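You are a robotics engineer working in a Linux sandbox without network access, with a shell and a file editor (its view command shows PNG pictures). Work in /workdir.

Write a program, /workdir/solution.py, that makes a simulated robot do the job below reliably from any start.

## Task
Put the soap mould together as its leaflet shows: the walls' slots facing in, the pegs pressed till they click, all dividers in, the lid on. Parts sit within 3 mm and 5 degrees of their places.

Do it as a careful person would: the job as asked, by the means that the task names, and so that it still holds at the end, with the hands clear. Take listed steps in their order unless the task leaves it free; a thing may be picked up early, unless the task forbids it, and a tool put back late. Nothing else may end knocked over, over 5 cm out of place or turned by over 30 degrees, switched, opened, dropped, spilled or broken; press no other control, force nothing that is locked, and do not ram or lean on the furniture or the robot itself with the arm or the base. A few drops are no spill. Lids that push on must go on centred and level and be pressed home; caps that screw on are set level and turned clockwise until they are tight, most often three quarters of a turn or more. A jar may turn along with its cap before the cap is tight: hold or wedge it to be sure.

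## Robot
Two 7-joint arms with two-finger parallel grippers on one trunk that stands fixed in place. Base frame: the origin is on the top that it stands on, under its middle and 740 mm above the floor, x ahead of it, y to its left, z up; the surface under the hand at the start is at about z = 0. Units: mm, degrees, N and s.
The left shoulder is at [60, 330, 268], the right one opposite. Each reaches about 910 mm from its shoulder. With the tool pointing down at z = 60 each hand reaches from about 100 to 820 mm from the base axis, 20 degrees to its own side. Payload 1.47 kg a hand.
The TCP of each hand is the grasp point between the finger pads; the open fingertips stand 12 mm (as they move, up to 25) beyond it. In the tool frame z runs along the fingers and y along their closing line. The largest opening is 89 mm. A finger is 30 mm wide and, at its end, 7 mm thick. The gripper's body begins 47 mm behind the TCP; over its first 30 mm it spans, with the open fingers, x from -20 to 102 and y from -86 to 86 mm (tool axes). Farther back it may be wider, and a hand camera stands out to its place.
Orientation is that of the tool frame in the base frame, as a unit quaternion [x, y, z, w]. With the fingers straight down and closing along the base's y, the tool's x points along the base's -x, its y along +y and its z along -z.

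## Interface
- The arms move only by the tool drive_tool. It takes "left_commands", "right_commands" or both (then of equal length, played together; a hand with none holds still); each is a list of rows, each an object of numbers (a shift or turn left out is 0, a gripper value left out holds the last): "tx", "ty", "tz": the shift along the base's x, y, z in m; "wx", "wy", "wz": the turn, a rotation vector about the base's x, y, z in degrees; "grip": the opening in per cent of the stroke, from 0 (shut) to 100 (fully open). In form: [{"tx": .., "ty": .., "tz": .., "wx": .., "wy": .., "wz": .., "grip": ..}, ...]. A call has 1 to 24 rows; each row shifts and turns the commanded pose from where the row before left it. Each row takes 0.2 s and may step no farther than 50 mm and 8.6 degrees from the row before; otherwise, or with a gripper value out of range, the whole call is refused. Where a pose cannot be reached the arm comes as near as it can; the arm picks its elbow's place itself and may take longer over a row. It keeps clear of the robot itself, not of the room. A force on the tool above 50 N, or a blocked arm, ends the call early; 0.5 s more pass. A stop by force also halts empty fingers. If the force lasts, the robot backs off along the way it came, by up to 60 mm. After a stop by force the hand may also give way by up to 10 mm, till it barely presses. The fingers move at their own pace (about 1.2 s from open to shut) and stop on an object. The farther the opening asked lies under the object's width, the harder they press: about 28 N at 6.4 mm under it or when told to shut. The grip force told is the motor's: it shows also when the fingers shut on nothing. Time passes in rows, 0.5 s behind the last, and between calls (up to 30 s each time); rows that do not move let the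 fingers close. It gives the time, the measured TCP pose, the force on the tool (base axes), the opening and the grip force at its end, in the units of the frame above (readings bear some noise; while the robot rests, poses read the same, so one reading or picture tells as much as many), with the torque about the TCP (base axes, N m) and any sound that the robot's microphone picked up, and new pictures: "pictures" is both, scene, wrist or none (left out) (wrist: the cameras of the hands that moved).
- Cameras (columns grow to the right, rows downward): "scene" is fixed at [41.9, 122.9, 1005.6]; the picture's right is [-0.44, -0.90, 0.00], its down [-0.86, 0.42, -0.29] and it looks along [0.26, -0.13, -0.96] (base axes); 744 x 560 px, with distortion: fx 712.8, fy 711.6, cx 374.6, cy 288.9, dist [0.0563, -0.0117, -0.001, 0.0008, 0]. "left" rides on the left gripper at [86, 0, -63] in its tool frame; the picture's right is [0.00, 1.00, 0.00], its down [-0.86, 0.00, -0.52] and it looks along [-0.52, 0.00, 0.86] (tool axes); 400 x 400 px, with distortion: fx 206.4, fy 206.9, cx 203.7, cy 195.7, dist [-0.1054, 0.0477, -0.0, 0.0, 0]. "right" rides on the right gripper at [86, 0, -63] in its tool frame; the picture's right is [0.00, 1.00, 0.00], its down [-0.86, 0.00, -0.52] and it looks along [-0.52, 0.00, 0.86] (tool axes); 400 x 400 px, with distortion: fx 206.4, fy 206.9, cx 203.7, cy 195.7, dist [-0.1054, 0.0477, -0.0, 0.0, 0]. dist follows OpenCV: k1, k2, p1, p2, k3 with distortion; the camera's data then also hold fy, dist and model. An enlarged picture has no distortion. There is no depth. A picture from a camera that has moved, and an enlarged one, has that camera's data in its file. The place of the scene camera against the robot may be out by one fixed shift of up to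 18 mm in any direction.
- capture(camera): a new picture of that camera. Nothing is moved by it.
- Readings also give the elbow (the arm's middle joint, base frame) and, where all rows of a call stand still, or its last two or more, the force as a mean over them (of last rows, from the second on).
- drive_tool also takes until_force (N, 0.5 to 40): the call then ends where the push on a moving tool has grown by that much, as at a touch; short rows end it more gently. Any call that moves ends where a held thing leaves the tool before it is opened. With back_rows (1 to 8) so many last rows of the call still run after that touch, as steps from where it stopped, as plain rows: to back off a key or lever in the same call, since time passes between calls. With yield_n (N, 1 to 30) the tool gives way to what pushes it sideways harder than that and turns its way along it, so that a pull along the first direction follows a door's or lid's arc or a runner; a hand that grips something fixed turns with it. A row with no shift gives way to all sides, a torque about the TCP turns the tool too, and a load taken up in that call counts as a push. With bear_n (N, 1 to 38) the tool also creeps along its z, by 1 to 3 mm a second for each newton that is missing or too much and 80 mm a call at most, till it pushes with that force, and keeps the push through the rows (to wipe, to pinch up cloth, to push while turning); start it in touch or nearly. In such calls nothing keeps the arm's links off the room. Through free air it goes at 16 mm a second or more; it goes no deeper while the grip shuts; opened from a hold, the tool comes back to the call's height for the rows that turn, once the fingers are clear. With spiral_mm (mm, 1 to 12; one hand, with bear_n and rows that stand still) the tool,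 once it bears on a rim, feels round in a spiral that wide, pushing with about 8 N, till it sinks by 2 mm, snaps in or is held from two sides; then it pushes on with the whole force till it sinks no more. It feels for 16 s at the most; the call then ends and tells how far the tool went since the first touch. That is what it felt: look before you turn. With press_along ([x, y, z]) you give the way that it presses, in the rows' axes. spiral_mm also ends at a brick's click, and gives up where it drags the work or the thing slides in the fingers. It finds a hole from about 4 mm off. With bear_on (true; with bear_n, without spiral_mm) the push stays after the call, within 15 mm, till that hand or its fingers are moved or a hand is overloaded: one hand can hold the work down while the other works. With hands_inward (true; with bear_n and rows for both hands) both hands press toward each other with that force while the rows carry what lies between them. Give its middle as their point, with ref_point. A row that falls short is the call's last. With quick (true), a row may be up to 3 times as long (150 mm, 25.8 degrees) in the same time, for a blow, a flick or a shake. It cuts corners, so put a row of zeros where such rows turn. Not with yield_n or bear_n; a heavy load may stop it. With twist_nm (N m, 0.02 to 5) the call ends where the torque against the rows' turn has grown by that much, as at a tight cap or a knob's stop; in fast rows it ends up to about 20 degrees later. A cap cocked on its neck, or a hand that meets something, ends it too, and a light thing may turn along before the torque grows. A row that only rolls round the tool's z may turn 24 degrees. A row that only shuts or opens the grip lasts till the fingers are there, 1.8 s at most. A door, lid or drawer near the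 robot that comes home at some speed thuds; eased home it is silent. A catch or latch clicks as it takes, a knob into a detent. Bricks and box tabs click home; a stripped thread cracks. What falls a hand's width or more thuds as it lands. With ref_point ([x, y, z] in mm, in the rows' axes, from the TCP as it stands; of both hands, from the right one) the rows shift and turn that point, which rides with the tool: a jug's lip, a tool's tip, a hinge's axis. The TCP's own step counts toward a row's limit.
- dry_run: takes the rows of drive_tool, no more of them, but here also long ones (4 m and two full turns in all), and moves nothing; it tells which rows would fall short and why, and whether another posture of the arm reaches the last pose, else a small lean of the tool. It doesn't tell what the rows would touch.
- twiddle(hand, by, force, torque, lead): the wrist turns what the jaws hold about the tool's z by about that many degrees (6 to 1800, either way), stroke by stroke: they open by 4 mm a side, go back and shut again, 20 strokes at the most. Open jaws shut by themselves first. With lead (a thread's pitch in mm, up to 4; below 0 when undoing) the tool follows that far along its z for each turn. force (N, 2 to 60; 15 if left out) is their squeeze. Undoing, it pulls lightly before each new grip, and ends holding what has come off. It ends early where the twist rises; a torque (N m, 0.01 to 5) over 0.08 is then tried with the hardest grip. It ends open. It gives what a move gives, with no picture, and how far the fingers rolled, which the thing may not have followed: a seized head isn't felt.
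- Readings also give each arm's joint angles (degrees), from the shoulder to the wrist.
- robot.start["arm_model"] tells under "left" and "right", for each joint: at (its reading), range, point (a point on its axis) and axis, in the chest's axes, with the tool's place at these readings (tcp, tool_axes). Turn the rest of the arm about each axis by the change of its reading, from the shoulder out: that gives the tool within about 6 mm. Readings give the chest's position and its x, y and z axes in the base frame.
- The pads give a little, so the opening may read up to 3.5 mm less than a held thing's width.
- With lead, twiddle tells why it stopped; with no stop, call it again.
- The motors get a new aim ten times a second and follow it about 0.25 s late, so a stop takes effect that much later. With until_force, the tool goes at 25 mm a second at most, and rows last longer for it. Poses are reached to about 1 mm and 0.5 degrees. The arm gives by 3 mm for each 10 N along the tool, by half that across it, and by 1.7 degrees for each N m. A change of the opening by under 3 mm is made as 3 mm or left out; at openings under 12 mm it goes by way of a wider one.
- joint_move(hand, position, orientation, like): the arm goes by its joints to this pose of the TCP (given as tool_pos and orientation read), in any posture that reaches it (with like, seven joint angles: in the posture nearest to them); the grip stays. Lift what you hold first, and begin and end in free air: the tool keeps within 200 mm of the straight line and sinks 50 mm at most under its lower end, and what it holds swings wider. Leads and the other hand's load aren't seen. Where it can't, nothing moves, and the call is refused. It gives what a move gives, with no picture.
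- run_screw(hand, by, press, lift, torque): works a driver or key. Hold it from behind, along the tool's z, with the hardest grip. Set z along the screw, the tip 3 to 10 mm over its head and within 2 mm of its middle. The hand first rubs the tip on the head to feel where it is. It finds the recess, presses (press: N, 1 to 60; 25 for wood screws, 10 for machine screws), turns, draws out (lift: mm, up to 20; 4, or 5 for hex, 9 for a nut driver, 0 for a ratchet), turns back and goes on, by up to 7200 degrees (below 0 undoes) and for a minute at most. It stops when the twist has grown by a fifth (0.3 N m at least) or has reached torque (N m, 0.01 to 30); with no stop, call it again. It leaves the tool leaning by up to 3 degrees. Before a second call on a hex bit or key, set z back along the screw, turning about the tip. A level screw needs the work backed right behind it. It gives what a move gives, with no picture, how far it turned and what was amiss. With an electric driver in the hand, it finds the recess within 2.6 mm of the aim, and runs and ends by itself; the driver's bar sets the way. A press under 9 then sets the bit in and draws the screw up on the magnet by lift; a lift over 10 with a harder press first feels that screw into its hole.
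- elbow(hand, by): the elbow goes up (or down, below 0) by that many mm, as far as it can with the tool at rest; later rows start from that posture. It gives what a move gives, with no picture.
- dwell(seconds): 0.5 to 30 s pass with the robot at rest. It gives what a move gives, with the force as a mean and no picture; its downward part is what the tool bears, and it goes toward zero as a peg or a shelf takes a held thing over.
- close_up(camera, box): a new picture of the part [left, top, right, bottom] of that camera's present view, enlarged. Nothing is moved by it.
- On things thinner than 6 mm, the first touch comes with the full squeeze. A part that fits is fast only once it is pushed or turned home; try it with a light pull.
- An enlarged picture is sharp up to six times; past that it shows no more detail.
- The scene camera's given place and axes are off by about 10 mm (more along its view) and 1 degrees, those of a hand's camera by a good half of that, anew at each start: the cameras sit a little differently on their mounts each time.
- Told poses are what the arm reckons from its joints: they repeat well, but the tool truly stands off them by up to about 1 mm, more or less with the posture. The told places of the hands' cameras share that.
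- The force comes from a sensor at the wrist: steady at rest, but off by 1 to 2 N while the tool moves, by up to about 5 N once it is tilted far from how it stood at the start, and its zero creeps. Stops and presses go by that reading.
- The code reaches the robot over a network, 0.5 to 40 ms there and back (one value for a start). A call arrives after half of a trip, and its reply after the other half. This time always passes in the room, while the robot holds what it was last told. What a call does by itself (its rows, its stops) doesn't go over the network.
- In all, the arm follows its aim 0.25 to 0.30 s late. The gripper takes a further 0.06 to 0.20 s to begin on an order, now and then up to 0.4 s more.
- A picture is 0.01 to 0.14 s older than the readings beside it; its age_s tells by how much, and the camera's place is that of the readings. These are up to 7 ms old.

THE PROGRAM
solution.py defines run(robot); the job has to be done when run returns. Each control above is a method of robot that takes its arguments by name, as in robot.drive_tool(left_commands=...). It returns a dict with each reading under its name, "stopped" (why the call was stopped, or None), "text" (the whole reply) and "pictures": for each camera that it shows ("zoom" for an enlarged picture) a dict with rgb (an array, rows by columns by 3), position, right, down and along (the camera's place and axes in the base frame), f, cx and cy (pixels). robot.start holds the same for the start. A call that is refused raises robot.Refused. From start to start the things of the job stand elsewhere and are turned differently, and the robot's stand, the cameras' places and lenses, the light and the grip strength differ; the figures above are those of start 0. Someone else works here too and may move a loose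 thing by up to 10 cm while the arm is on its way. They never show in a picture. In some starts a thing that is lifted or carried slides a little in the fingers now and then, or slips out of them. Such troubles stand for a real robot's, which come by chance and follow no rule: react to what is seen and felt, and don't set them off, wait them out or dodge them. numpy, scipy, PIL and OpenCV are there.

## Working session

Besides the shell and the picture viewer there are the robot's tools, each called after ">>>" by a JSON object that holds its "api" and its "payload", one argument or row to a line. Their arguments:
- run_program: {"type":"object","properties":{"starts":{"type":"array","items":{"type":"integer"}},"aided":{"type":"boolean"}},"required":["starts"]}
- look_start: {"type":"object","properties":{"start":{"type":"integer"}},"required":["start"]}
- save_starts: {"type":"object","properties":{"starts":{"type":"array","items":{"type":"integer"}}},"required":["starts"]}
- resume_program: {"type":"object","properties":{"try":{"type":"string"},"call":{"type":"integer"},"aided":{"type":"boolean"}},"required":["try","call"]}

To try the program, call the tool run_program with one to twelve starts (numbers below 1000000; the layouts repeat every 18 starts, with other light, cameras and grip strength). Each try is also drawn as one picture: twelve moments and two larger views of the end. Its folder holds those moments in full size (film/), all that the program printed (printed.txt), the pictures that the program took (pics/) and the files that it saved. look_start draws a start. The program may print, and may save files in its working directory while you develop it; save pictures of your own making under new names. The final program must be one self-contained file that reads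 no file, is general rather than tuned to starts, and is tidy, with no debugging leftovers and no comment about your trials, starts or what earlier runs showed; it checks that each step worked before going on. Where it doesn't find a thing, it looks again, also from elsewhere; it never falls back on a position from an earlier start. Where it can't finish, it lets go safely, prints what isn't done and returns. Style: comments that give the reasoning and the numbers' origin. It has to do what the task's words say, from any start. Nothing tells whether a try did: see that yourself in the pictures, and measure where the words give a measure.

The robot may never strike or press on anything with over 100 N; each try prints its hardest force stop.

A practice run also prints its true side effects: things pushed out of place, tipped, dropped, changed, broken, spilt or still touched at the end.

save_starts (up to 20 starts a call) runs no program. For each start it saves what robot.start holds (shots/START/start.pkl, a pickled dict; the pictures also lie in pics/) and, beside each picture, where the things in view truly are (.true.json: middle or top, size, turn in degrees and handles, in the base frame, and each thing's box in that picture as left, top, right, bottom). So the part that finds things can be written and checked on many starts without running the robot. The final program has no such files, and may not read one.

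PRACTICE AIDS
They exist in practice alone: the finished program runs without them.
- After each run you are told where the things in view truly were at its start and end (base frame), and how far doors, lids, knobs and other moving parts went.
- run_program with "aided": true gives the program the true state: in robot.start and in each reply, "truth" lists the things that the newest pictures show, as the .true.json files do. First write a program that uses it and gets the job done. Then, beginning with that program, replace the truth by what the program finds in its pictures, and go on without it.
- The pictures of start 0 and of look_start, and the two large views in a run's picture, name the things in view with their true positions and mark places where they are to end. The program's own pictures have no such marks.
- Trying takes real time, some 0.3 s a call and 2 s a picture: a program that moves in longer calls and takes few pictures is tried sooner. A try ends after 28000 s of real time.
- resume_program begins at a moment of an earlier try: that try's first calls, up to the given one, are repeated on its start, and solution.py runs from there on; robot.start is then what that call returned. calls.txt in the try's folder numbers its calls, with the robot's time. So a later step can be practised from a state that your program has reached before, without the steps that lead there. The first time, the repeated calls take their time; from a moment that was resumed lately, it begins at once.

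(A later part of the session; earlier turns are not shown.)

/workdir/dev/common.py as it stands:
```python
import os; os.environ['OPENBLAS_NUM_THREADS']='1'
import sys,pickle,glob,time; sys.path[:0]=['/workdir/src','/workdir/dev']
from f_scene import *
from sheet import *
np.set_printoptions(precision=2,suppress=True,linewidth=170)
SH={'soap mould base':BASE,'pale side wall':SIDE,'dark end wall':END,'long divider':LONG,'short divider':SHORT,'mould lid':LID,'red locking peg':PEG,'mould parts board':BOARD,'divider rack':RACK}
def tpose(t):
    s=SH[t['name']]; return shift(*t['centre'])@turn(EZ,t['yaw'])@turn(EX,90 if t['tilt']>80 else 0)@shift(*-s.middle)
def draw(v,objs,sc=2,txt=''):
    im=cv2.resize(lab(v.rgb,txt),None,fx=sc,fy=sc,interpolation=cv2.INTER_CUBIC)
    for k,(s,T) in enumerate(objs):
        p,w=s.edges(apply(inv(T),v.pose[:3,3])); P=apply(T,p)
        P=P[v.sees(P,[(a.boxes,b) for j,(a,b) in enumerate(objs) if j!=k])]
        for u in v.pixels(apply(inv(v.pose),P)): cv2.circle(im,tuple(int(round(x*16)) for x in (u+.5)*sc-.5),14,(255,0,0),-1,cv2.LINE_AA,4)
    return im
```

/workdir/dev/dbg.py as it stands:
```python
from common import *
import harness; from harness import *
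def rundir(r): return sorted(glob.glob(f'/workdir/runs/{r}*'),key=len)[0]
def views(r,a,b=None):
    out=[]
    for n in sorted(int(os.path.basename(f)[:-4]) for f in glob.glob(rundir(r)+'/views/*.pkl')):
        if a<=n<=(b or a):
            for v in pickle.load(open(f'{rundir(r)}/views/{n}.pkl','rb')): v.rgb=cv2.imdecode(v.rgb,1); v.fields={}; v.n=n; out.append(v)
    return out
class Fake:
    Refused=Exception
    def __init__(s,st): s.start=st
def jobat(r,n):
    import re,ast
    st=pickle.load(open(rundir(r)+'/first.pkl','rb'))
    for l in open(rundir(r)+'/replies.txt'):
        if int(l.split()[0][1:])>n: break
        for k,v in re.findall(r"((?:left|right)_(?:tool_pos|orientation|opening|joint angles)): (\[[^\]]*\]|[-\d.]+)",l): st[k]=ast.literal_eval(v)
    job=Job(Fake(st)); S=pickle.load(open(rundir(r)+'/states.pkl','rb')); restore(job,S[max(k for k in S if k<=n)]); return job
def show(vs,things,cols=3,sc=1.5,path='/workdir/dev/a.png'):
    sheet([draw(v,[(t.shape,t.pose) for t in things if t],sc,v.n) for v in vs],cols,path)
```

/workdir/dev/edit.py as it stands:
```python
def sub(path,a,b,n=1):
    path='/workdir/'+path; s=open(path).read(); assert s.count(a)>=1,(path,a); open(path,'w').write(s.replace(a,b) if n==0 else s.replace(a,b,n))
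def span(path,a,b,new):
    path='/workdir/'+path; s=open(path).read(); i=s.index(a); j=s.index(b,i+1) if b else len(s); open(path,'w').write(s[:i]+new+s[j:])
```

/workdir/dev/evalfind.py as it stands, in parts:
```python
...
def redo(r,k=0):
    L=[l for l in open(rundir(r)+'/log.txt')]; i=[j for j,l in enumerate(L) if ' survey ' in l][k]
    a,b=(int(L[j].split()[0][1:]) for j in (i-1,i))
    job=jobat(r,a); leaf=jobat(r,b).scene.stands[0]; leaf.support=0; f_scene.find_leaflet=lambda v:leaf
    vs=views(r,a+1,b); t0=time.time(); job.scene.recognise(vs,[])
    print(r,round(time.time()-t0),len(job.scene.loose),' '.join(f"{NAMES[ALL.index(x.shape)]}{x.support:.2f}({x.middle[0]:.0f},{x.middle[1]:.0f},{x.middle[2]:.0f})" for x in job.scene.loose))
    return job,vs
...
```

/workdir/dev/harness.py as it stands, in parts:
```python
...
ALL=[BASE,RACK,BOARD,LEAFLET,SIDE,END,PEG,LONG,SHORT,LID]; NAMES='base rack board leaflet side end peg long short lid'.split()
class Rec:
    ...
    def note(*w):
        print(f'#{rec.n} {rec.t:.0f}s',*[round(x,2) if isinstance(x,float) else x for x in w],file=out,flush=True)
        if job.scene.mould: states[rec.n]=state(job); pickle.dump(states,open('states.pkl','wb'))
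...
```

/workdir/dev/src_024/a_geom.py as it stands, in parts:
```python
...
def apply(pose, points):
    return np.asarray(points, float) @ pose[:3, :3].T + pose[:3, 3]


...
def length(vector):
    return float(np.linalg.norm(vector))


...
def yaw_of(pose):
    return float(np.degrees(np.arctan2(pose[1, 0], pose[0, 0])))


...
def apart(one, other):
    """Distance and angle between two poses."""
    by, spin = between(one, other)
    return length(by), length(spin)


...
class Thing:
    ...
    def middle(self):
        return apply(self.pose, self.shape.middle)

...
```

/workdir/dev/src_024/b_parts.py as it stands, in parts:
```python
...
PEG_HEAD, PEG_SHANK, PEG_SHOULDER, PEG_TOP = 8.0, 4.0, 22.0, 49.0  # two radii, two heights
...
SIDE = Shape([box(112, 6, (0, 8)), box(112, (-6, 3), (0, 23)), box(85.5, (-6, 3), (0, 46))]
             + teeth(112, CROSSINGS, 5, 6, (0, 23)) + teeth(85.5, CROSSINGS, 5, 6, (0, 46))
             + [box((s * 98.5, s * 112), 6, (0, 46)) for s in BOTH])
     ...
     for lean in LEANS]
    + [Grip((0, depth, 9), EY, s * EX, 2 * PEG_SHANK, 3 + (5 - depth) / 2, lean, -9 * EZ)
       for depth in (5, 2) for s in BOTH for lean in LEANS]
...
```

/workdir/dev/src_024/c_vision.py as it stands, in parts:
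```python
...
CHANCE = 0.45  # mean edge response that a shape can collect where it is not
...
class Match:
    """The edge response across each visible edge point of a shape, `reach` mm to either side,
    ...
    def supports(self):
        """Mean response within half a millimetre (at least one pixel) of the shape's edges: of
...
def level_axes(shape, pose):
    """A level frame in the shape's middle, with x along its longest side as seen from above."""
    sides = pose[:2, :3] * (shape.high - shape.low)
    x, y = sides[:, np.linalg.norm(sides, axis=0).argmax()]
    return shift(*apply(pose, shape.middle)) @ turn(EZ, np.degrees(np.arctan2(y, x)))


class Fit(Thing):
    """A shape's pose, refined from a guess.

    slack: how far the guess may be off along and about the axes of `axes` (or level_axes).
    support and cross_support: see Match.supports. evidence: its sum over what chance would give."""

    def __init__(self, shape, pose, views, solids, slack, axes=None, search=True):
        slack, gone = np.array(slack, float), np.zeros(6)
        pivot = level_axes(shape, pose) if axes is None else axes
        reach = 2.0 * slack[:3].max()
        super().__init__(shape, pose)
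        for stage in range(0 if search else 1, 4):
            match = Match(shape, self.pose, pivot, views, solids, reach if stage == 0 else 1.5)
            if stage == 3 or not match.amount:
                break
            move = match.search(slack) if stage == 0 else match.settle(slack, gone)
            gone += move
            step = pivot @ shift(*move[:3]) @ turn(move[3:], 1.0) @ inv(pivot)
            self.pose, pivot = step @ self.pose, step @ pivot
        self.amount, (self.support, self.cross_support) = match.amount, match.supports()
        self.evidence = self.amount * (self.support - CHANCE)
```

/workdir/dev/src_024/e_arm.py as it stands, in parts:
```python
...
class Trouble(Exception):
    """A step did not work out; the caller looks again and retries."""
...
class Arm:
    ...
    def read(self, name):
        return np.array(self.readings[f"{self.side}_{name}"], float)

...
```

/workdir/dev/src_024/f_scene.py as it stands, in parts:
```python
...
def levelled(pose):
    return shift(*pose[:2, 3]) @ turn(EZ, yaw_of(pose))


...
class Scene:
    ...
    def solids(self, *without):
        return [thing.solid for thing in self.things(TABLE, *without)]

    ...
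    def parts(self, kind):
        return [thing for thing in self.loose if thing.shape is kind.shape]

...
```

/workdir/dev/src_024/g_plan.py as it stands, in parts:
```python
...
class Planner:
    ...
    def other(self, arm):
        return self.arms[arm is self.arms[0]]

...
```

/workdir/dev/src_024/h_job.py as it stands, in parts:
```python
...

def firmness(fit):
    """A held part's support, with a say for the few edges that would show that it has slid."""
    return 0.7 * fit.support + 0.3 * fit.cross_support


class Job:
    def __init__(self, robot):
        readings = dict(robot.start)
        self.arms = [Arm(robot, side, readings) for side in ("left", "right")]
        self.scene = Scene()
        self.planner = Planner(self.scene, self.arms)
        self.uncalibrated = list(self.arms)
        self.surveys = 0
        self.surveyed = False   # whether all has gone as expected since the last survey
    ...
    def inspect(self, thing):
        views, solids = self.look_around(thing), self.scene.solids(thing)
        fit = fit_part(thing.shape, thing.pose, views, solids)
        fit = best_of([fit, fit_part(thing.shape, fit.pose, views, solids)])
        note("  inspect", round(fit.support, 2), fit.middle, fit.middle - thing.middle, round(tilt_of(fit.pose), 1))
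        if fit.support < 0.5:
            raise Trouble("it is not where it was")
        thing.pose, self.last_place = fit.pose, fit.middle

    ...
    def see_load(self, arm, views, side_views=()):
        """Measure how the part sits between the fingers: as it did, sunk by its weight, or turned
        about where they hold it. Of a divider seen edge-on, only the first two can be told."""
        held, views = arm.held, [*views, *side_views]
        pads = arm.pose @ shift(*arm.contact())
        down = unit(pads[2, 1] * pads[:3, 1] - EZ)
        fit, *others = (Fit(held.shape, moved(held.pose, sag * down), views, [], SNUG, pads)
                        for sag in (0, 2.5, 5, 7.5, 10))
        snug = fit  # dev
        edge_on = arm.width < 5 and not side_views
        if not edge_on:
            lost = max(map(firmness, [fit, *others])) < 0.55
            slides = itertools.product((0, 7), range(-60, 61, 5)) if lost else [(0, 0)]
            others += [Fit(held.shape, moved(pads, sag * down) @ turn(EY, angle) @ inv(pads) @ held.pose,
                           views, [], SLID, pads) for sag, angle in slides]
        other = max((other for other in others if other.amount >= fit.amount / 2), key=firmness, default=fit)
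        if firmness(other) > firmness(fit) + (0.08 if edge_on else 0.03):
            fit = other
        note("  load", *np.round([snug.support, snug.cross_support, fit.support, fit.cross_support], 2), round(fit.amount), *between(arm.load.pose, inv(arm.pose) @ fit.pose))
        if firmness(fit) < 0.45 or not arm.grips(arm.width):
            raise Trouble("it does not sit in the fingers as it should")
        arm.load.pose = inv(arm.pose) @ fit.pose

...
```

```bash
cd /workdir; dev/lr 024_start73 450 461 " step" 130; grep -h "^#461 " runs/024_start73/replies.txt | cut -c1-260; echo; dev/lr 024_start76 837 990 " step\|plan\|mould" 150 | head -18; echo; dev/lr 024_start84 695 870 " step\|mould\|plan 8\|plan 16" 170 | head -30; echo; dev/lr 024_start86 470 545 " step\|mould" 130
```

```text
#456 458s   inspect 0.86 [ 165.94 -285.91    7.36] [-2.23 -1.55 -3.28] 89.8
#456 458s   plan 12.9
#456 458s   pick right lean 23 14.0 [  0.   -22.77   0.  ]
#460 471s   hover 0.88 [2.14 0.92 0.01] [-0.02  0.   -0.11]
#461 471s TROUBLE the arm cannot reach it that way
#461 dry_run [] "right hand would fall short: row 3 (row 3: the arm would meet the robot's body; short by 8.0 mm and 0.0 degrees; another posture of the arm reaches the last pose)"

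#837 839s TROUBLE the left hand did not get through: stopped in row 4 (left hand): the held thing left the tool; the commanded pose is now the measure
#878 861s survey 30 10 lid0.72(513,-388,25) short0.62(528,-153,22)
#898 881s hunt [(0.66, array([477.58, 278.21,  24.38]), 30)]
#898 881s short divider
#902 899s   inspect 0.68 [477.1  277.66  25.97] [-0.48 -0.54  1.59] 24.5
#902 899s   pick left lean 24 10.0 [21.    0.   38.55]
#906 903s   hover 0.93 [-0.18 -0.12 -0.15] [ 0.   -0.01  0.05]
#909 907s   down [-2.82 -0.02  5.99] [-0.04  0.    0.12] True
#909 907s TROUBLE the fingers met something on their way
#944 926s survey 24 10 lid0.70(513,-388,24) short0.86(473,278,25)
#944 926s short divider
#949 945s   inspect 0.92 [471.51 277.11  24.92] [-1.27 -0.6  -0.02] 7.9
#949 945s   pick left lean 8 18.0 [21.    0.   38.55]
#953 950s   hover 0.97 [-0.4   0.48 -0.05] [0.04 0.01 0.07]
#957 955s   down [-0.1  -0.43  0.28] [-0.21 -0.04 -0.15] False
#959 955s   hover 0.93 [-0.04 -0.27 -0.07] [ 0.05  0.01 -0.03]
#960 956s   grip 4.1 4 [ 0.9 -0.2  0. ] 22.0
#964 958s   load 0.86 0.89 0.86 0.89 81 [ 0.04 -0.33  0.45] [-0.01  0.05 -0.09]

#695 739s   home -0.8 False
#703 742s   check 0.95 80 0.23 0.34
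#703 742s short divider
#709 755s   inspect 0.51 [ 535.8  -133.8    15.95] [ 0.39 -0.44  0.41] 5.6
#709 755s   plan 25.0
#709 755s TROUBLE the fingers have no room to take it
#754 781s survey 33 11 lid0.78(457,-279,25) short0.67(534,-134,21)
#775 802s hunt [(0.67, array([ 533.56, -133.55,   20.76]), 7)]
#775 802s short divider
#780 823s   inspect 0.51 [ 532.29 -135.57   23.14] [-1.27 -2.02  2.39] 6.4
#780 823s   plan 1.2
#780 823s   pick right lean 6 13.0 [21.    0.   38.55]
#784 827s   hover 0.81 [ 1.22  0.23 -0.04] [-0.01  0.    0.05]
#787 830s   down [-0.84 -0.14  7.2 ] [ 0.04 -0.17  0.16] True
#787 830s TROUBLE the fingers met something on their way
#823 855s survey 24 10 lid0.76(457,-279,25) short0.80(375,275,24)
#823 855s short divider
#828 874s   inspect 0.88 [375.81 275.08  24.36] [ 0.34 -0.24  0.85] 0.0
#828 874s   plan 0.6
#828 874s   pick left lean 0 18.0 [21.    0.   38.55]
#832 878s   hover 0.96 [0.09 0.11 0.  ] [ 0.04 -0.01 -0.03]
#836 883s   down [ 0.4  -0.06 -0.1 ] [-0.03 -0.02 -0.03] False
#837 883s   hover 0.94 [-0.25  0.33 -0.04] [ 0.05 -0.02  0.04]
#838 884s   grip 4.0 4 [ 0.  -0.1  0.2] 25.9
#841 887s   load 0.87 0.84 0.87 0.84 55 [0.02 0.26 0.33] [ 0.01 -0.18 -0.07]
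#848 889s   load 0.86 0.9 0.86 0.9 78 [-0.76 -0.35  0.21] [ 0.03 -0.26  0.01]
#855 892s   load 0.88 0.92 0.88 0.92 60 [0.07 0.04 0.08] [ 0.   -0.01 -0.08]
#857 895s   lower 35.11 [0.1 0.5 0.7] []
#860 901s   lower -0.89 [ 0.2 -0.2  0.7] []
#863 905s   home -0.79 False

#473 525s   check 0.84 39 0.78 0.62
#473 525s peg
#478 536s   inspect 0.75 [ 194.11 -355.64    9.25] [ 0.48 -0.31  0.39] 90.5
#478 536s   plan 14.8
#478 536s   pick right lean 37 14.0 [  0.   -22.77   0.  ]
#481 545s   hover 0.8 [ 0.8   0.34 -0.1 ] [ 0.02 -0.08  0.3 ]
#485 549s   down [ 0.43 -0.08  0.37] [-0.05  0.1  -0.02] False
#486 549s   hover 0.72 [ 0.04 -0.28 -0.07] [ 0.01 -0.03 -0.47]
#487 550s   grip 0.0 8.0 [ 0.4 -0.3  0.4] 23.3
#487 550s TROUBLE the fingers did not close on it
#530 576s survey 30 15 lid0.68(464,-311,26) long0.73(305,321,24) short0.75(347,322,24) short0.85(389,322,24) short0.82(431,322,23)
#530 576s peg
#534 599s   inspect 0.79 [ 187.81 -350.76    9.59] [-0.37 -0.72  0.72] 90.5
#534 599s   plan 16.0
#534 599s   pick right lean 21 25.0 [  0.   -23.47  44.23]
#537 608s   hover 0.86 [ 1.08  0.19 -0.13] [ 0.02 -0.07 -0.09]
#541 613s   down [ 0.28 -0.62  0.79] [ 0.09  0.2  -0.1 ] False
#542 613s   hover 0.81 [-0.23  0.1  -0.11] [ 0.02 -0.08 -0.07]
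#543 615s   grip 16.0 16.0 [0.2 0.  0. ] 25.3
```

```bash
cd /workdir/dev; grep survey ../runs/024_start84/log.txt | cut -c1-420; cat > t29.py <<'E'
from dbg import *
job=jobat('024_start84',784)
vs=views('024_start84',776,784)
lf=job.scene.stands[0]; t=job.scene.parts(KINDS[4])[0]
print(lf.middle,yaw_of(lf.pose),apply(inv(levelled(lf.pose)),t.middle),yaw_of(t.pose))
show(vs[:8],[t,lf],cols=4,sc=1.0)
E
python t29.py
```

```text
#59 79s survey 24 106 leaflet0.68(629,1,133) rack0.56(346,270,8) board0.72(375,-279,17) lid0.76(457,-279,25) end0.70(330,-249,32) side0.73(287,260,31) end0.71(258,-249,32) side0.67(237,252,31) short0.85(459,289,23) long0.78(334,268,23) short0.84(417,282,23) short0.65(535,-133,16) peg0.79(292,-459,8) peg0.76(223,-332,11) peg0.75(322,-400,10) peg0.74(429,-405,10)
#754 781s survey 33 11 leaflet0.51(625,-5,133) rack0.64(346,270,9) board0.79(375,-279,17) lid0.78(457,-279,25) short0.67(534,-134,21)
#823 855s survey 24 10 leaflet0.66(630,1,133) rack0.63(345,270,8) board0.76(375,-279,17) lid0.76(457,-279,25) short0.80(375,275,24)
[625.03  -5.46 132.53] -90.08092069778466 [130.39  -2.69  23.14] -90.03823211429379
```

View /workdir/dev/a.png

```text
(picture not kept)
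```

```bash
cd /workdir/dev; cat evalfind.py; cat > t36.py <<'E'
from dbg import *
import re
for d in sorted(glob.glob('/workdir/runs/02[04]_*'))[int(sys.argv[1])::2]:
    r=os.path.basename(d); L=open(d+'/log.txt').read().split('\n')
    S=[(int(L[i-1].split()[0][1:]),int(l.split()[0][1:])) for i,l in enumerate(L) if ' survey ' in l][:3]
    for a,b in S:
        job=jobat(r,b); vs=views(r,a+1,b); sc=job.scene
        for t in sc.loose:
            m=Match(t.shape,t.pose,level_axes(t.shape,t.pose),vs,sc.solids(t),1.5); s,c=m.supports()
            if c<0.55 or s<0.62: print(r,b,NAMES[ALL.index(t.shape)],t.middle.round(),round(s,2),round(c,2),round(m.amount),flush=True)
E
(python t36.py 0 & python t36.py 1; wait) | sort | cut -c1-90
```

```text
"""python evalfind.py RUN [k]: redo the k-th survey of a run offline"""
from dbg import *
import f_scene
def redo(r,k=0):
    L=[l for l in open(rundir(r)+'/log.txt')]; i=[j for j,l in enumerate(L) if ' survey ' in l][k]
    a,b=(int(L[j].split()[0][1:]) for j in (i-1,i))
    job=jobat(r,a); leaf=jobat(r,b).scene.stands[0]; leaf.support=0; f_scene.find_leaflet=lambda v:leaf
    vs=views(r,a+1,b); t0=time.time(); job.scene.recognise(vs,[])
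    print(r,round(time.time()-t0),len(job.scene.loose),' '.join(f"{NAMES[ALL.index(x.shape)]}{x.support:.2f}({x.middle[0]:.0f},{x.middle[1]:.0f},{x.middle[2]:.0f})" for x in job.scene.loose))
    return job,vs
if __name__=='__main__': redo(sys.argv[1],int(sys.argv[2]) if len(sys.argv)>2 else 0); print(__import__('resource').getrusage(0).ru_maxrss//1000)
020_start14 180 long [305. 320.  27.] 0.72 0.36 711
020_start14 180 peg [ 236. -386.    9.] 0.67 0.46 153
020_start14 180 short [347. 321.  27.] 0.78 0.37 482
020_start14 180 short [431. 324.  25.] 0.83 0.44 263
020_start14 59 long [305. 321.  24.] 0.72 0.51 464
020_start14 59 short [389. 324.  25.] 0.74 0.51 363
020_start14 59 short [432. 324.  25.] 0.86 0.54 361
020_start23 227 end [ 258. -249.   33.] 0.62 0.62 1143
020_start23 227 long [342. 302.  25.] 0.84 0.39 509
020_start23 227 peg [ 293. -409.    8.] 0.72 0.51 159
020_start23 227 short [383. 319.  19.] 0.9 0.48 251
020_start23 227 short [423. 325.  19.] 0.84 0.1 245
020_start23 227 short [463. 339.  23.] 0.81 0.21 330
020_start23 300 short [462. 340.  26.] 0.81 0.54 352
020_start23 59 short [462. 340.  26.] 0.81 0.48 341
020_start58 168 long [345. 268.  25.] 0.71 0.34 868
020_start58 168 short [385. 272.  25.] 0.66 0.27 311
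020_start58 168 short [429. 274.  24.] 0.83 0.51 220
020_start58 168 short [470. 278.  25.] 0.77 0.37 266
020_start58 244 long [345. 267.  25.] 0.76 0.47 638
020_start58 244 short [387. 271.  25.] 0.75 0.43 296
020_start58 244 short [429. 274.  25.] 0.83 0.51 386
020_start58 244 short [470. 277.  25.] 0.85 0.52 444
020_start58 244 side [247. 260.  31.] 0.6 0.57 820
020_start58 59 long [344. 268.  24.] 0.72 0.49 631
020_start58 59 short [387. 270.  25.] 0.73 0.42 300
020_start58 59 short [428. 274.  25.] 0.82 0.49 389
020_start58 59 short [470. 277.  25.] 0.84 0.49 440
020_start58 59 side [247. 260.  31.] 0.59 0.53 879
020_start60 362 long [335. 314.  25.] 0.79 0.54 944
020_start60 362 short [458. 289.  24.] 0.82 0.41 322
020_start60 59 peg [ 388. -432.   18.] 0.62 0.62 200
020_start60 59 side [239. 334.  30.] 0.65 0.53 741
020_start62 59 long [359. 433.  25.] 0.73 0.5 789
020_start62 59 short [401. 430.  25.] 0.8 0.43 344
020_start62 59 short [443. 428.  24.] 0.86 0.46 385
020_start62 59 side [261. 437.  33.] 0.66 0.54 874
020_start64 308 long [336. 463.  25.] 0.74 0.49 506
020_start64 308 short [378. 458.  25.] 0.8 0.38 458
020_start64 308 short [461. 447.  25.] 0.83 0.5 335
020_start64 544 long [336. 463.  26.] 0.76 0.46 576
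020_start64 544 peg [ 358. -254.   11.] 0.69 0.42 107
020_start64 544 short [378. 458.  26.] 0.73 0.37 509
020_start64 544 short [420. 452.  26.] 0.8 0.35 354
020_start64 544 short [461. 447.  25.] 0.83 0.37 355
020_start64 59 long [336. 463.  25.] 0.72 0.46 569
020_start64 59 peg [ 358. -254.   12.] 0.68 0.4 114
020_start64 59 short [378. 458.  26.] 0.75 0.39 501
020_start64 59 short [419. 452.  26.] 0.8 0.4 365
020_start64 59 short [461. 447.  25.] 0.82 0.44 381
020_start64 59 side [239. 475.  32.] 0.6 0.54 911
020_start65 492 long [327. 332.  24.] 0.73 0.54 766
020_start65 492 short [367. 321.  24.] 0.82 0.52 433
020_start65 492 short [408. 309.  24.] 0.8 0.53 297
020_start65 59 long [329. 332.  25.] 0.75 0.53 448
020_start65 59 short [367. 321.  25.] 0.77 0.37 375
020_start65 59 short [407. 309.  24.] 0.83 0.53 311
020_start65 59 short [449. 298.  24.] 0.83 0.47 336
020_start65 59 side [233. 359.  32.] 0.61 0.55 988
020_start69 59 long [326. 284.  24.] 0.76 0.53 468
020_start69 59 short [366. 297.  24.] 0.73 0.43 393
020_start69 59 short [407. 309.  24.] 0.81 0.47 382
020_start69 59 side [232. 256.  30.] 0.62 0.52 819
020_start70 523 long [350. 373.  25.] 0.77 0.25 791
020_start70 523 short [432. 392.  26.] 0.81 0.46 365
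020_start70 523 short [473. 401.  25.] 0.79 0.39 372
020_start70 569 long [350. 373.  24.] 0.79 0.54 730
020_start70 569 short [473. 402.  23.] 0.8 0.5 366
020_start70 59 long [350. 373.  24.] 0.8 0.52 726
020_start70 59 short [391. 383.  24.] 0.8 0.55 358
020_start70 59 short [473. 402.  23.] 0.8 0.51 367
020_start70 59 side [227. 464.  31.] 0.58 0.55 925
020_start9 218 long [331. 317.  25.] 0.81 0.25 716
020_start9 218 short [372. 331.  24.] 0.83 0.45 401
020_start9 59 long [331. 316.  25.] 0.77 0.53 673
020_start9 59 short [371. 330.  25.] 0.8 0.53 402
020_start9 59 short [450. 358.  25.] 0.78 0.49 342
020_start9 59 side [239. 284.  32.] 0.58 0.5 873
024_start72 233 long [359. 295.  25.] 0.74 0.45 813
024_start72 233 short [401. 292.  25.] 0.77 0.51 369
024_start72 233 short [485. 288.  24.] 0.71 0.45 420
024_start72 308 long [359. 296.  23.] 0.74 0.49 544
024_start72 308 short [401. 293.  24.] 0.85 0.44 276
024_start72 308 short [443. 290.  23.] 0.88 0.43 303
024_start72 308 short [486. 287.  23.] 0.89 0.42 315
024_start72 59 long [361. 298.  22.] 0.71 0.4 549
024_start72 59 short [403. 295.  22.] 0.86 0.52 276
024_start72 59 short [445. 292.  22.] 0.89 0.43 303
024_start72 59 short [488. 290.  22.] 0.89 0.41 310
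024_start72 59 side [313. 299.  30.] 0.64 0.53 610
024_start73 505 long [359. 396.  25.] 0.75 0.5 683
024_start73 505 short [401. 395.  25.] 0.86 0.48 507
024_start73 505 short [444. 393.  24.] 0.85 0.5 338
024_start73 505 short [487. 392.  23.] 0.8 0.36 403
024_start73 59 long [359. 397.  25.] 0.71 0.47 859
024_start73 59 short [401. 396.  25.] 0.78 0.27 367
024_start73 59 short [443. 396.  24.] 0.83 0.46 371
024_start73 59 short [486. 395.  24.] 0.82 0.31 330
024_start73 59 side [261. 398.  33.] 0.65 0.5 852
024_start74 59 short [357. 347.  25.] 0.78 0.54 407
024_start74 59 side [217. 338.  32.] 0.61 0.57 793
024_start74 59 side [282. 398.  32.] 0.72 0.54 842
024_start75 59 long [346. 400.  24.] 0.8 0.54 651
024_start75 59 peg [ 232. -327.   10.] 0.64 0.47 132
024_start75 59 short [388. 403.  24.] 0.79 0.5 344
024_start75 59 side [248. 393.  31.] 0.59 0.52 963
024_start76 124 long [344. 268.  25.] 0.74 0.42 849
024_start76 124 short [386. 272.  24.] 0.83 0.55 287
024_start76 124 short [428. 275.  24.] 0.88 0.48 214
024_start76 124 short [470. 279.  24.] 0.83 0.51 279
024_start77 263 long [343. 301.  24.] 0.81 0.33 601
024_start77 263 peg [ 294. -410.    9.] 0.73 0.5 90
024_start77 263 peg [ 340. -425.    9.] 0.66 0.47 157
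024_start77 581 peg [ 383. -335.   18.] 0.65 0.48 218
024_start79 503 long [323. 337.  26.] 0.72 0.47 758
024_start79 503 short [364. 328.  25.] 0.78 0.42 419
024_start79 503 short [405. 318.  24.] 0.77 0.5 274
024_start79 503 short [446. 308.  24.] 0.83 0.37 286
024_start79 59 long [328. 336.  27.] 0.74 0.45 556
024_start79 59 short [367. 327.  27.] 0.64 0.42 416
024_start79 59 short [406. 317.  27.] 0.72 0.37 315
024_start79 59 side [231. 357.  34.] 0.55 0.43 993
024_start79 59 side [279. 346.  34.] 0.65 0.54 798
024_start84 59 short [ 535. -133.   16.] 0.65 0.11 498
024_start84 754 short [ 534. -134.   21.] 0.66 0.0 603
024_start85 59 side [252. 284.  33.] 0.6 0.57 881
024_start86 530 long [305. 321.  24.] 0.73 0.31 745
024_start86 530 short [347. 322.  24.] 0.75 0.41 454
024_start86 530 short [431. 322.  23.] 0.82 0.23 264
024_start86 59 short [347. 322.  25.] 0.78 0.52 358
024_start86 59 short [389. 322.  25.] 0.82 0.51 357
024_start86 59 short [431. 323.  25.] 0.85 0.52 366
024_start88 59 short [472. 401.  23.] 0.83 0.53 389
024_start89 59 long [307. 335.  25.] 0.74 0.54 559
```

```bash
cd /workdir/dev; python - <<'E'
from edit import *
import re
s=open('/workdir/src/c_vision.py').read()
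if 'self.firmness' not in s:
    sub('src/c_vision.py','''    support and cross_support: see Match.supports. evidence: its sum over what chance would give."""''','''    support: see Match.supports. firmness: the same with a say for the few edges across the shape,
    as long straight lines are everywhere. evidence: its sum over what chance would give."""''')
    sub('src/c_vision.py','''        self.amount, (self.support, self.cross_support) = match.amount, match.supports()
        self.evidence = self.amount * (self.support - CHANCE)''','''        self.amount, (self.support, across) = match.amount, match.supports()
        self.firmness = 0.7 * self.support + 0.3 * across
        self.evidence = self.amount * (self.firmness - CHANCE)''')
    span('src/h_job.py','def firmness(fit):','class Job:','')
    sub('src/h_job.py','max(map(firmness, [fit, *others]))','max(each.firmness for each in [fit, *others])')
    sub('src/h_job.py','''        other = max((other for other in others if other.amount >= fit.amount / 2), key=firmness, default=fit)
        if firmness(other) > firmness(fit) +''','''        other = max((other for other in others if other.amount >= fit.amount / 2),
                    key=lambda other: other.firmness, default=fit)
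        if other.firmness > fit.firmness +''')
    sub('src/h_job.py','[snug.support, snug.cross_support, fit.support, fit.cross_support]','[snug.support, snug.firmness, fit.support, fit.firmness]')
    sub('src/h_job.py','if firmness(fit) < 0.45','if fit.firmness < 0.45')
    sub('src/h_job.py','''note("  inspect", round(fit.support, 2), fit.middle''','''note("  inspect", round(fit.support, 2), round(fit.firmness, 2), fit.middle''')
    sub('src/h_job.py','''        if fit.support < 0.5:
            raise Trouble("it is not where it was")
        thing.pose, self''','''        if fit.firmness < 0.48:
            raise Trouble("it is not where it was")
        thing.pose, self''')
E
grep -n "cross_support\|firmness(" ../src/*.py; cat > t37.py <<'E'
from evalfind import *
import io,contextlib
for d in sorted(glob.glob('/workdir/runs/02[04]_*'))[int(sys.argv[1])::2]:
    r=os.path.basename(d)
    with contextlib.redirect_stdout(io.StringIO()): job,vs=redo(r,0)
    old=jobat(r,59).scene; T=pickle.load(open(d+'/first.pkl','rb'))['truth']; out=[]
    for t in job.scene.loose:
        e=min(T,key=lambda x:length(x['centre']-t.middle)); dd=length(e['centre']-t.middle)
        flip=t.shape is SIDE and abs((yaw_of(t.pose)-e['yaw']+180)%360-180)
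        if dd>5 or t.shape is SIDE: out.append((NAMES[ALL.index(t.shape)],round(dd),flip and round(flip),round(t.firmness,2)))
    print(r,len(job.scene.loose),out,[tuple(np.round(apart(a.pose,b.pose)).tolist()) for a,b in zip(old.stands[1:],job.scene.stands[1:])],flush=True)
E
(timeout 570 python t37.py 0 & timeout 570 python t37.py 1; wait) | sort
```

```text
020_start14 13 [('side', 1, 0, 0.76), ('side', 1, 0, 0.62)] [(0.0, 0.0), (0.0, 0.0)]
020_start23 13 [('side', 2, 0, 0.67), ('side', 2, 0, 0.67)] [(0.0, 0.0), (0.0, 0.0)]
020_start58 13 [('side', 1, 0, 0.62), ('side', 1, 0, 0.57)] [(0.0, 0.0), (0.0, 0.0)]
020_start60 13 [('side', 1, 0, 0.71), ('side', 2, 0, 0.62), ('peg', 13, False, 0.62)] [(0.0, 0.0), (0.0, 0.0)]
020_start62 13 [('side', 2, 0, 0.66), ('side', 1, 0, 0.62)] [(0.0, 0.0), (0.0, 0.0)]
020_start64 13 [('side', 1, 0, 0.66), ('side', 1, 0, 0.58)] [(0.0, 0.0), (0.0, 0.0)]
020_start65 13 [('side', 2, 0, 0.65), ('side', 1, 0, 0.59)] [(0.0, 0.0), (0.0, 0.0)]
020_start69 13 [('side', 2, 0, 0.6), ('side', 2, 0, 0.59)] [(0.0, 0.0), (0.0, 0.0)]
020_start70 13 [('side', 1, 0, 0.64), ('side', 2, 0, 0.57)] [(0.0, 0.0), (0.0, 0.0)]
020_start9 13 [('side', 1, 0, 0.65), ('side', 1, 0, 0.56)] [(0.0, 0.0), (0.0, 0.0)]
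024_start72 13 [('side', 2, 0, 0.75), ('side', 2, 0, 0.61)] [(0.0, 0.0), (0.0, 0.0)]
024_start73 13 [('side', 3, 0, 0.67), ('side', 3, 0, 0.61)] [(0.0, 0.0), (0.0, 0.0)]
024_start74 13 [('side', 1, 0, 0.66), ('side', 0, 0, 0.6)] [(0.0, 0.0), (0.0, 0.0)]
024_start75 13 [('side', 1, 0, 0.68), ('side', 1, 0, 0.57)] [(0.0, 0.0), (0.0, 0.0)]
024_start76 13 [('side', 1, 0, 0.71), ('side', 1, 0, 0.63)] [(0.0, 0.0), (0.0, 0.0)]
024_start77 13 [('side', 2, 0, 0.68), ('side', 1, 0, 0.67)] [(0.0, 0.0), (0.0, 0.0)]
024_start79 13 [('side', 3, 0, 0.61), ('side', 3, 0, 0.51)] [(0.0, 0.0), (0.0, 0.0)]
024_start84 13 [('side', 1, 0, 0.72), ('side', 2, 0, 0.64)] [(0.0, 0.0), (0.0, 0.0)]
024_start85 13 [('side', 3, 0, 0.63), ('side', 2, 0, 0.59)] [(0.0, 0.0), (0.0, 0.0)]
024_start86 13 [('side', 1, 0, 0.78), ('side', 0, 0, 0.62)] [(0.0, 0.0), (0.0, 0.0)]
024_start88 13 [('side', 2, 0, 0.68), ('side', 1, 0, 0.64)] [(0.0, 0.0), (0.0, 0.0)]
024_start89 13 [('side', 1, 0, 0.65), ('side', 1, 0, 0.63)] [(0.0, 0.0), (0.0, 0.0)]
```

```bash
cd /workdir; cd dev; python - <<'E'
from edit import *
sub('src/b_parts.py','2 * PEG_SHANK, 3 + (5 - depth) / 2','2 * PEG_SHANK, 8 - depth')
E
cd ..; cat dev/build.py; python dev/build.py; wc built.py; python -m pyflakes built.py 2>&1 | head; awk 'length>108{print FILENAME":"FNR": "length}' src/*.py; grep -n "note(\|# dev\|extra(\|start [0-9]\|trial\b" built.py | head; sed -n 1,24p built.py
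```

```text
"""Concatenate src/ into one tidy file: python dev/build.py [out]"""
import re,sys,ast
names='a_geom b_parts c_vision c2_search d_kin e_arm f_scene g_plan h_job'.split()
parts=[open('/workdir/src/_head.txt').read().rstrip('\n')]
for n in names:
    lines=[l for l in open(f'/workdir/src/{n}.py').read().split('\n') if not re.match(r'from \w+ import \*',l) and not re.match(r'\s*note\(',l) and not l.endswith('# dev')]
    parts.append('\n'.join(lines).strip('\n'))
text=parts[0]+'\n\n'+'\n\n\n'.join(parts[1:])+'\n'
ast.parse(text)
assert 'note(' not in text and 'extra(' not in text
out=sys.argv[1] if len(sys.argv)>1 else '/workdir/built.py'
open(out,'w').write(text); print(out,len(text.split('\n')),'lines; longest',max(map(len,text.split('\n'))))
/workdir/built.py 2006 lines; longest 116
  2005  12580 101273 built.py
python3.13: No module named pyflakes
src/e_arm.py:174: 112
src/g_plan.py:221: 110
src/g_plan.py:252: 111
src/h_job.py:93: 109
src/h_job.py:140: 109
src/h_job.py:143: 111
src/h_job.py:159: 140
src/h_job.py:195: 164
src/h_job.py:234: 116
src/h_job.py:274: 109
155:            trial = np.stack(np.meshgrid(*grid), -1).reshape(-1, 3)
157:            solid = sum(box_distance(trial + i * u + j * v, self.boxes) < 0
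159:            points.append(trial[solid % 2 == 1])
"""Put the soap mould together in the leaflet's order: two side walls, two end walls, four pegs,
the long divider, three short dividers and the lid.

Everything is found with the hand cameras, by matching the parts' known edges to enlarged
pictures. A part is taken from above; one that lies flat is passed to the other hand, which gets
it by its top. It is lined up over its seat from pictures that show both the part and the mould,
lowered by touch and checked by sight. After a setback the table is looked over anew.
"""

import contextlib
import copy
import functools
import itertools

import cv2
import numpy as np
from scipy.optimize import least_squares
from scipy.spatial import KDTree
from scipy.spatial.transform import Rotation

# ---------------------------------------------------------------------------
# Rigid geometry. A pose is a 4 x 4 matrix; lengths are in mm, angles in degrees.
# ---------------------------------------------------------------------------
```

```bash
cd /workdir && ls && cat dev/build.py && awk 'length>108 {print FILENAME":"FNR": "length}' src/*.py; wc -l src/*.py
```

```text
built.py
dev
pics
runs
shots
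solution.py
src
start0
"""Concatenate src/ into one tidy file: python dev/build.py [out]"""
import re,sys,ast
names='a_geom b_parts c_vision c2_search d_kin e_arm f_scene g_plan h_job'.split()
parts=[open('/workdir/src/_head.txt').read().rstrip('\n')]
for n in names:
    lines=[l for l in open(f'/workdir/src/{n}.py').read().split('\n') if not re.match(r'from \w+ import \*',l) and not re.match(r'\s*note\(',l) and not l.endswith('# dev')]
    parts.append('\n'.join(lines).strip('\n'))
text=parts[0]+'\n\n'+'\n\n\n'.join(parts[1:])+'\n'
ast.parse(text)
assert 'note(' not in text and 'extra(' not in text
out=sys.argv[1] if len(sys.argv)>1 else '/workdir/built.py'
open(out,'w').write(text); print(out,len(text.split('\n')),'lines; longest',max(map(len,text.split('\n'))))
src/e_arm.py:174: 112
src/g_plan.py:221: 110
src/g_plan.py:252: 111
src/h_job.py:93: 109
src/h_job.py:140: 109
src/h_job.py:143: 111
src/h_job.py:159: 140
src/h_job.py:195: 164
src/h_job.py:234: 116
src/h_job.py:274: 109
   204 src/a_geom.py
   208 src/b_parts.py
   127 src/c2_search.py
   218 src/c_vision.py
    63 src/d_kin.py
   201 src/e_arm.py
   194 src/f_scene.py
   288 src/g_plan.py
   516 src/h_job.py
  2019 total
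```

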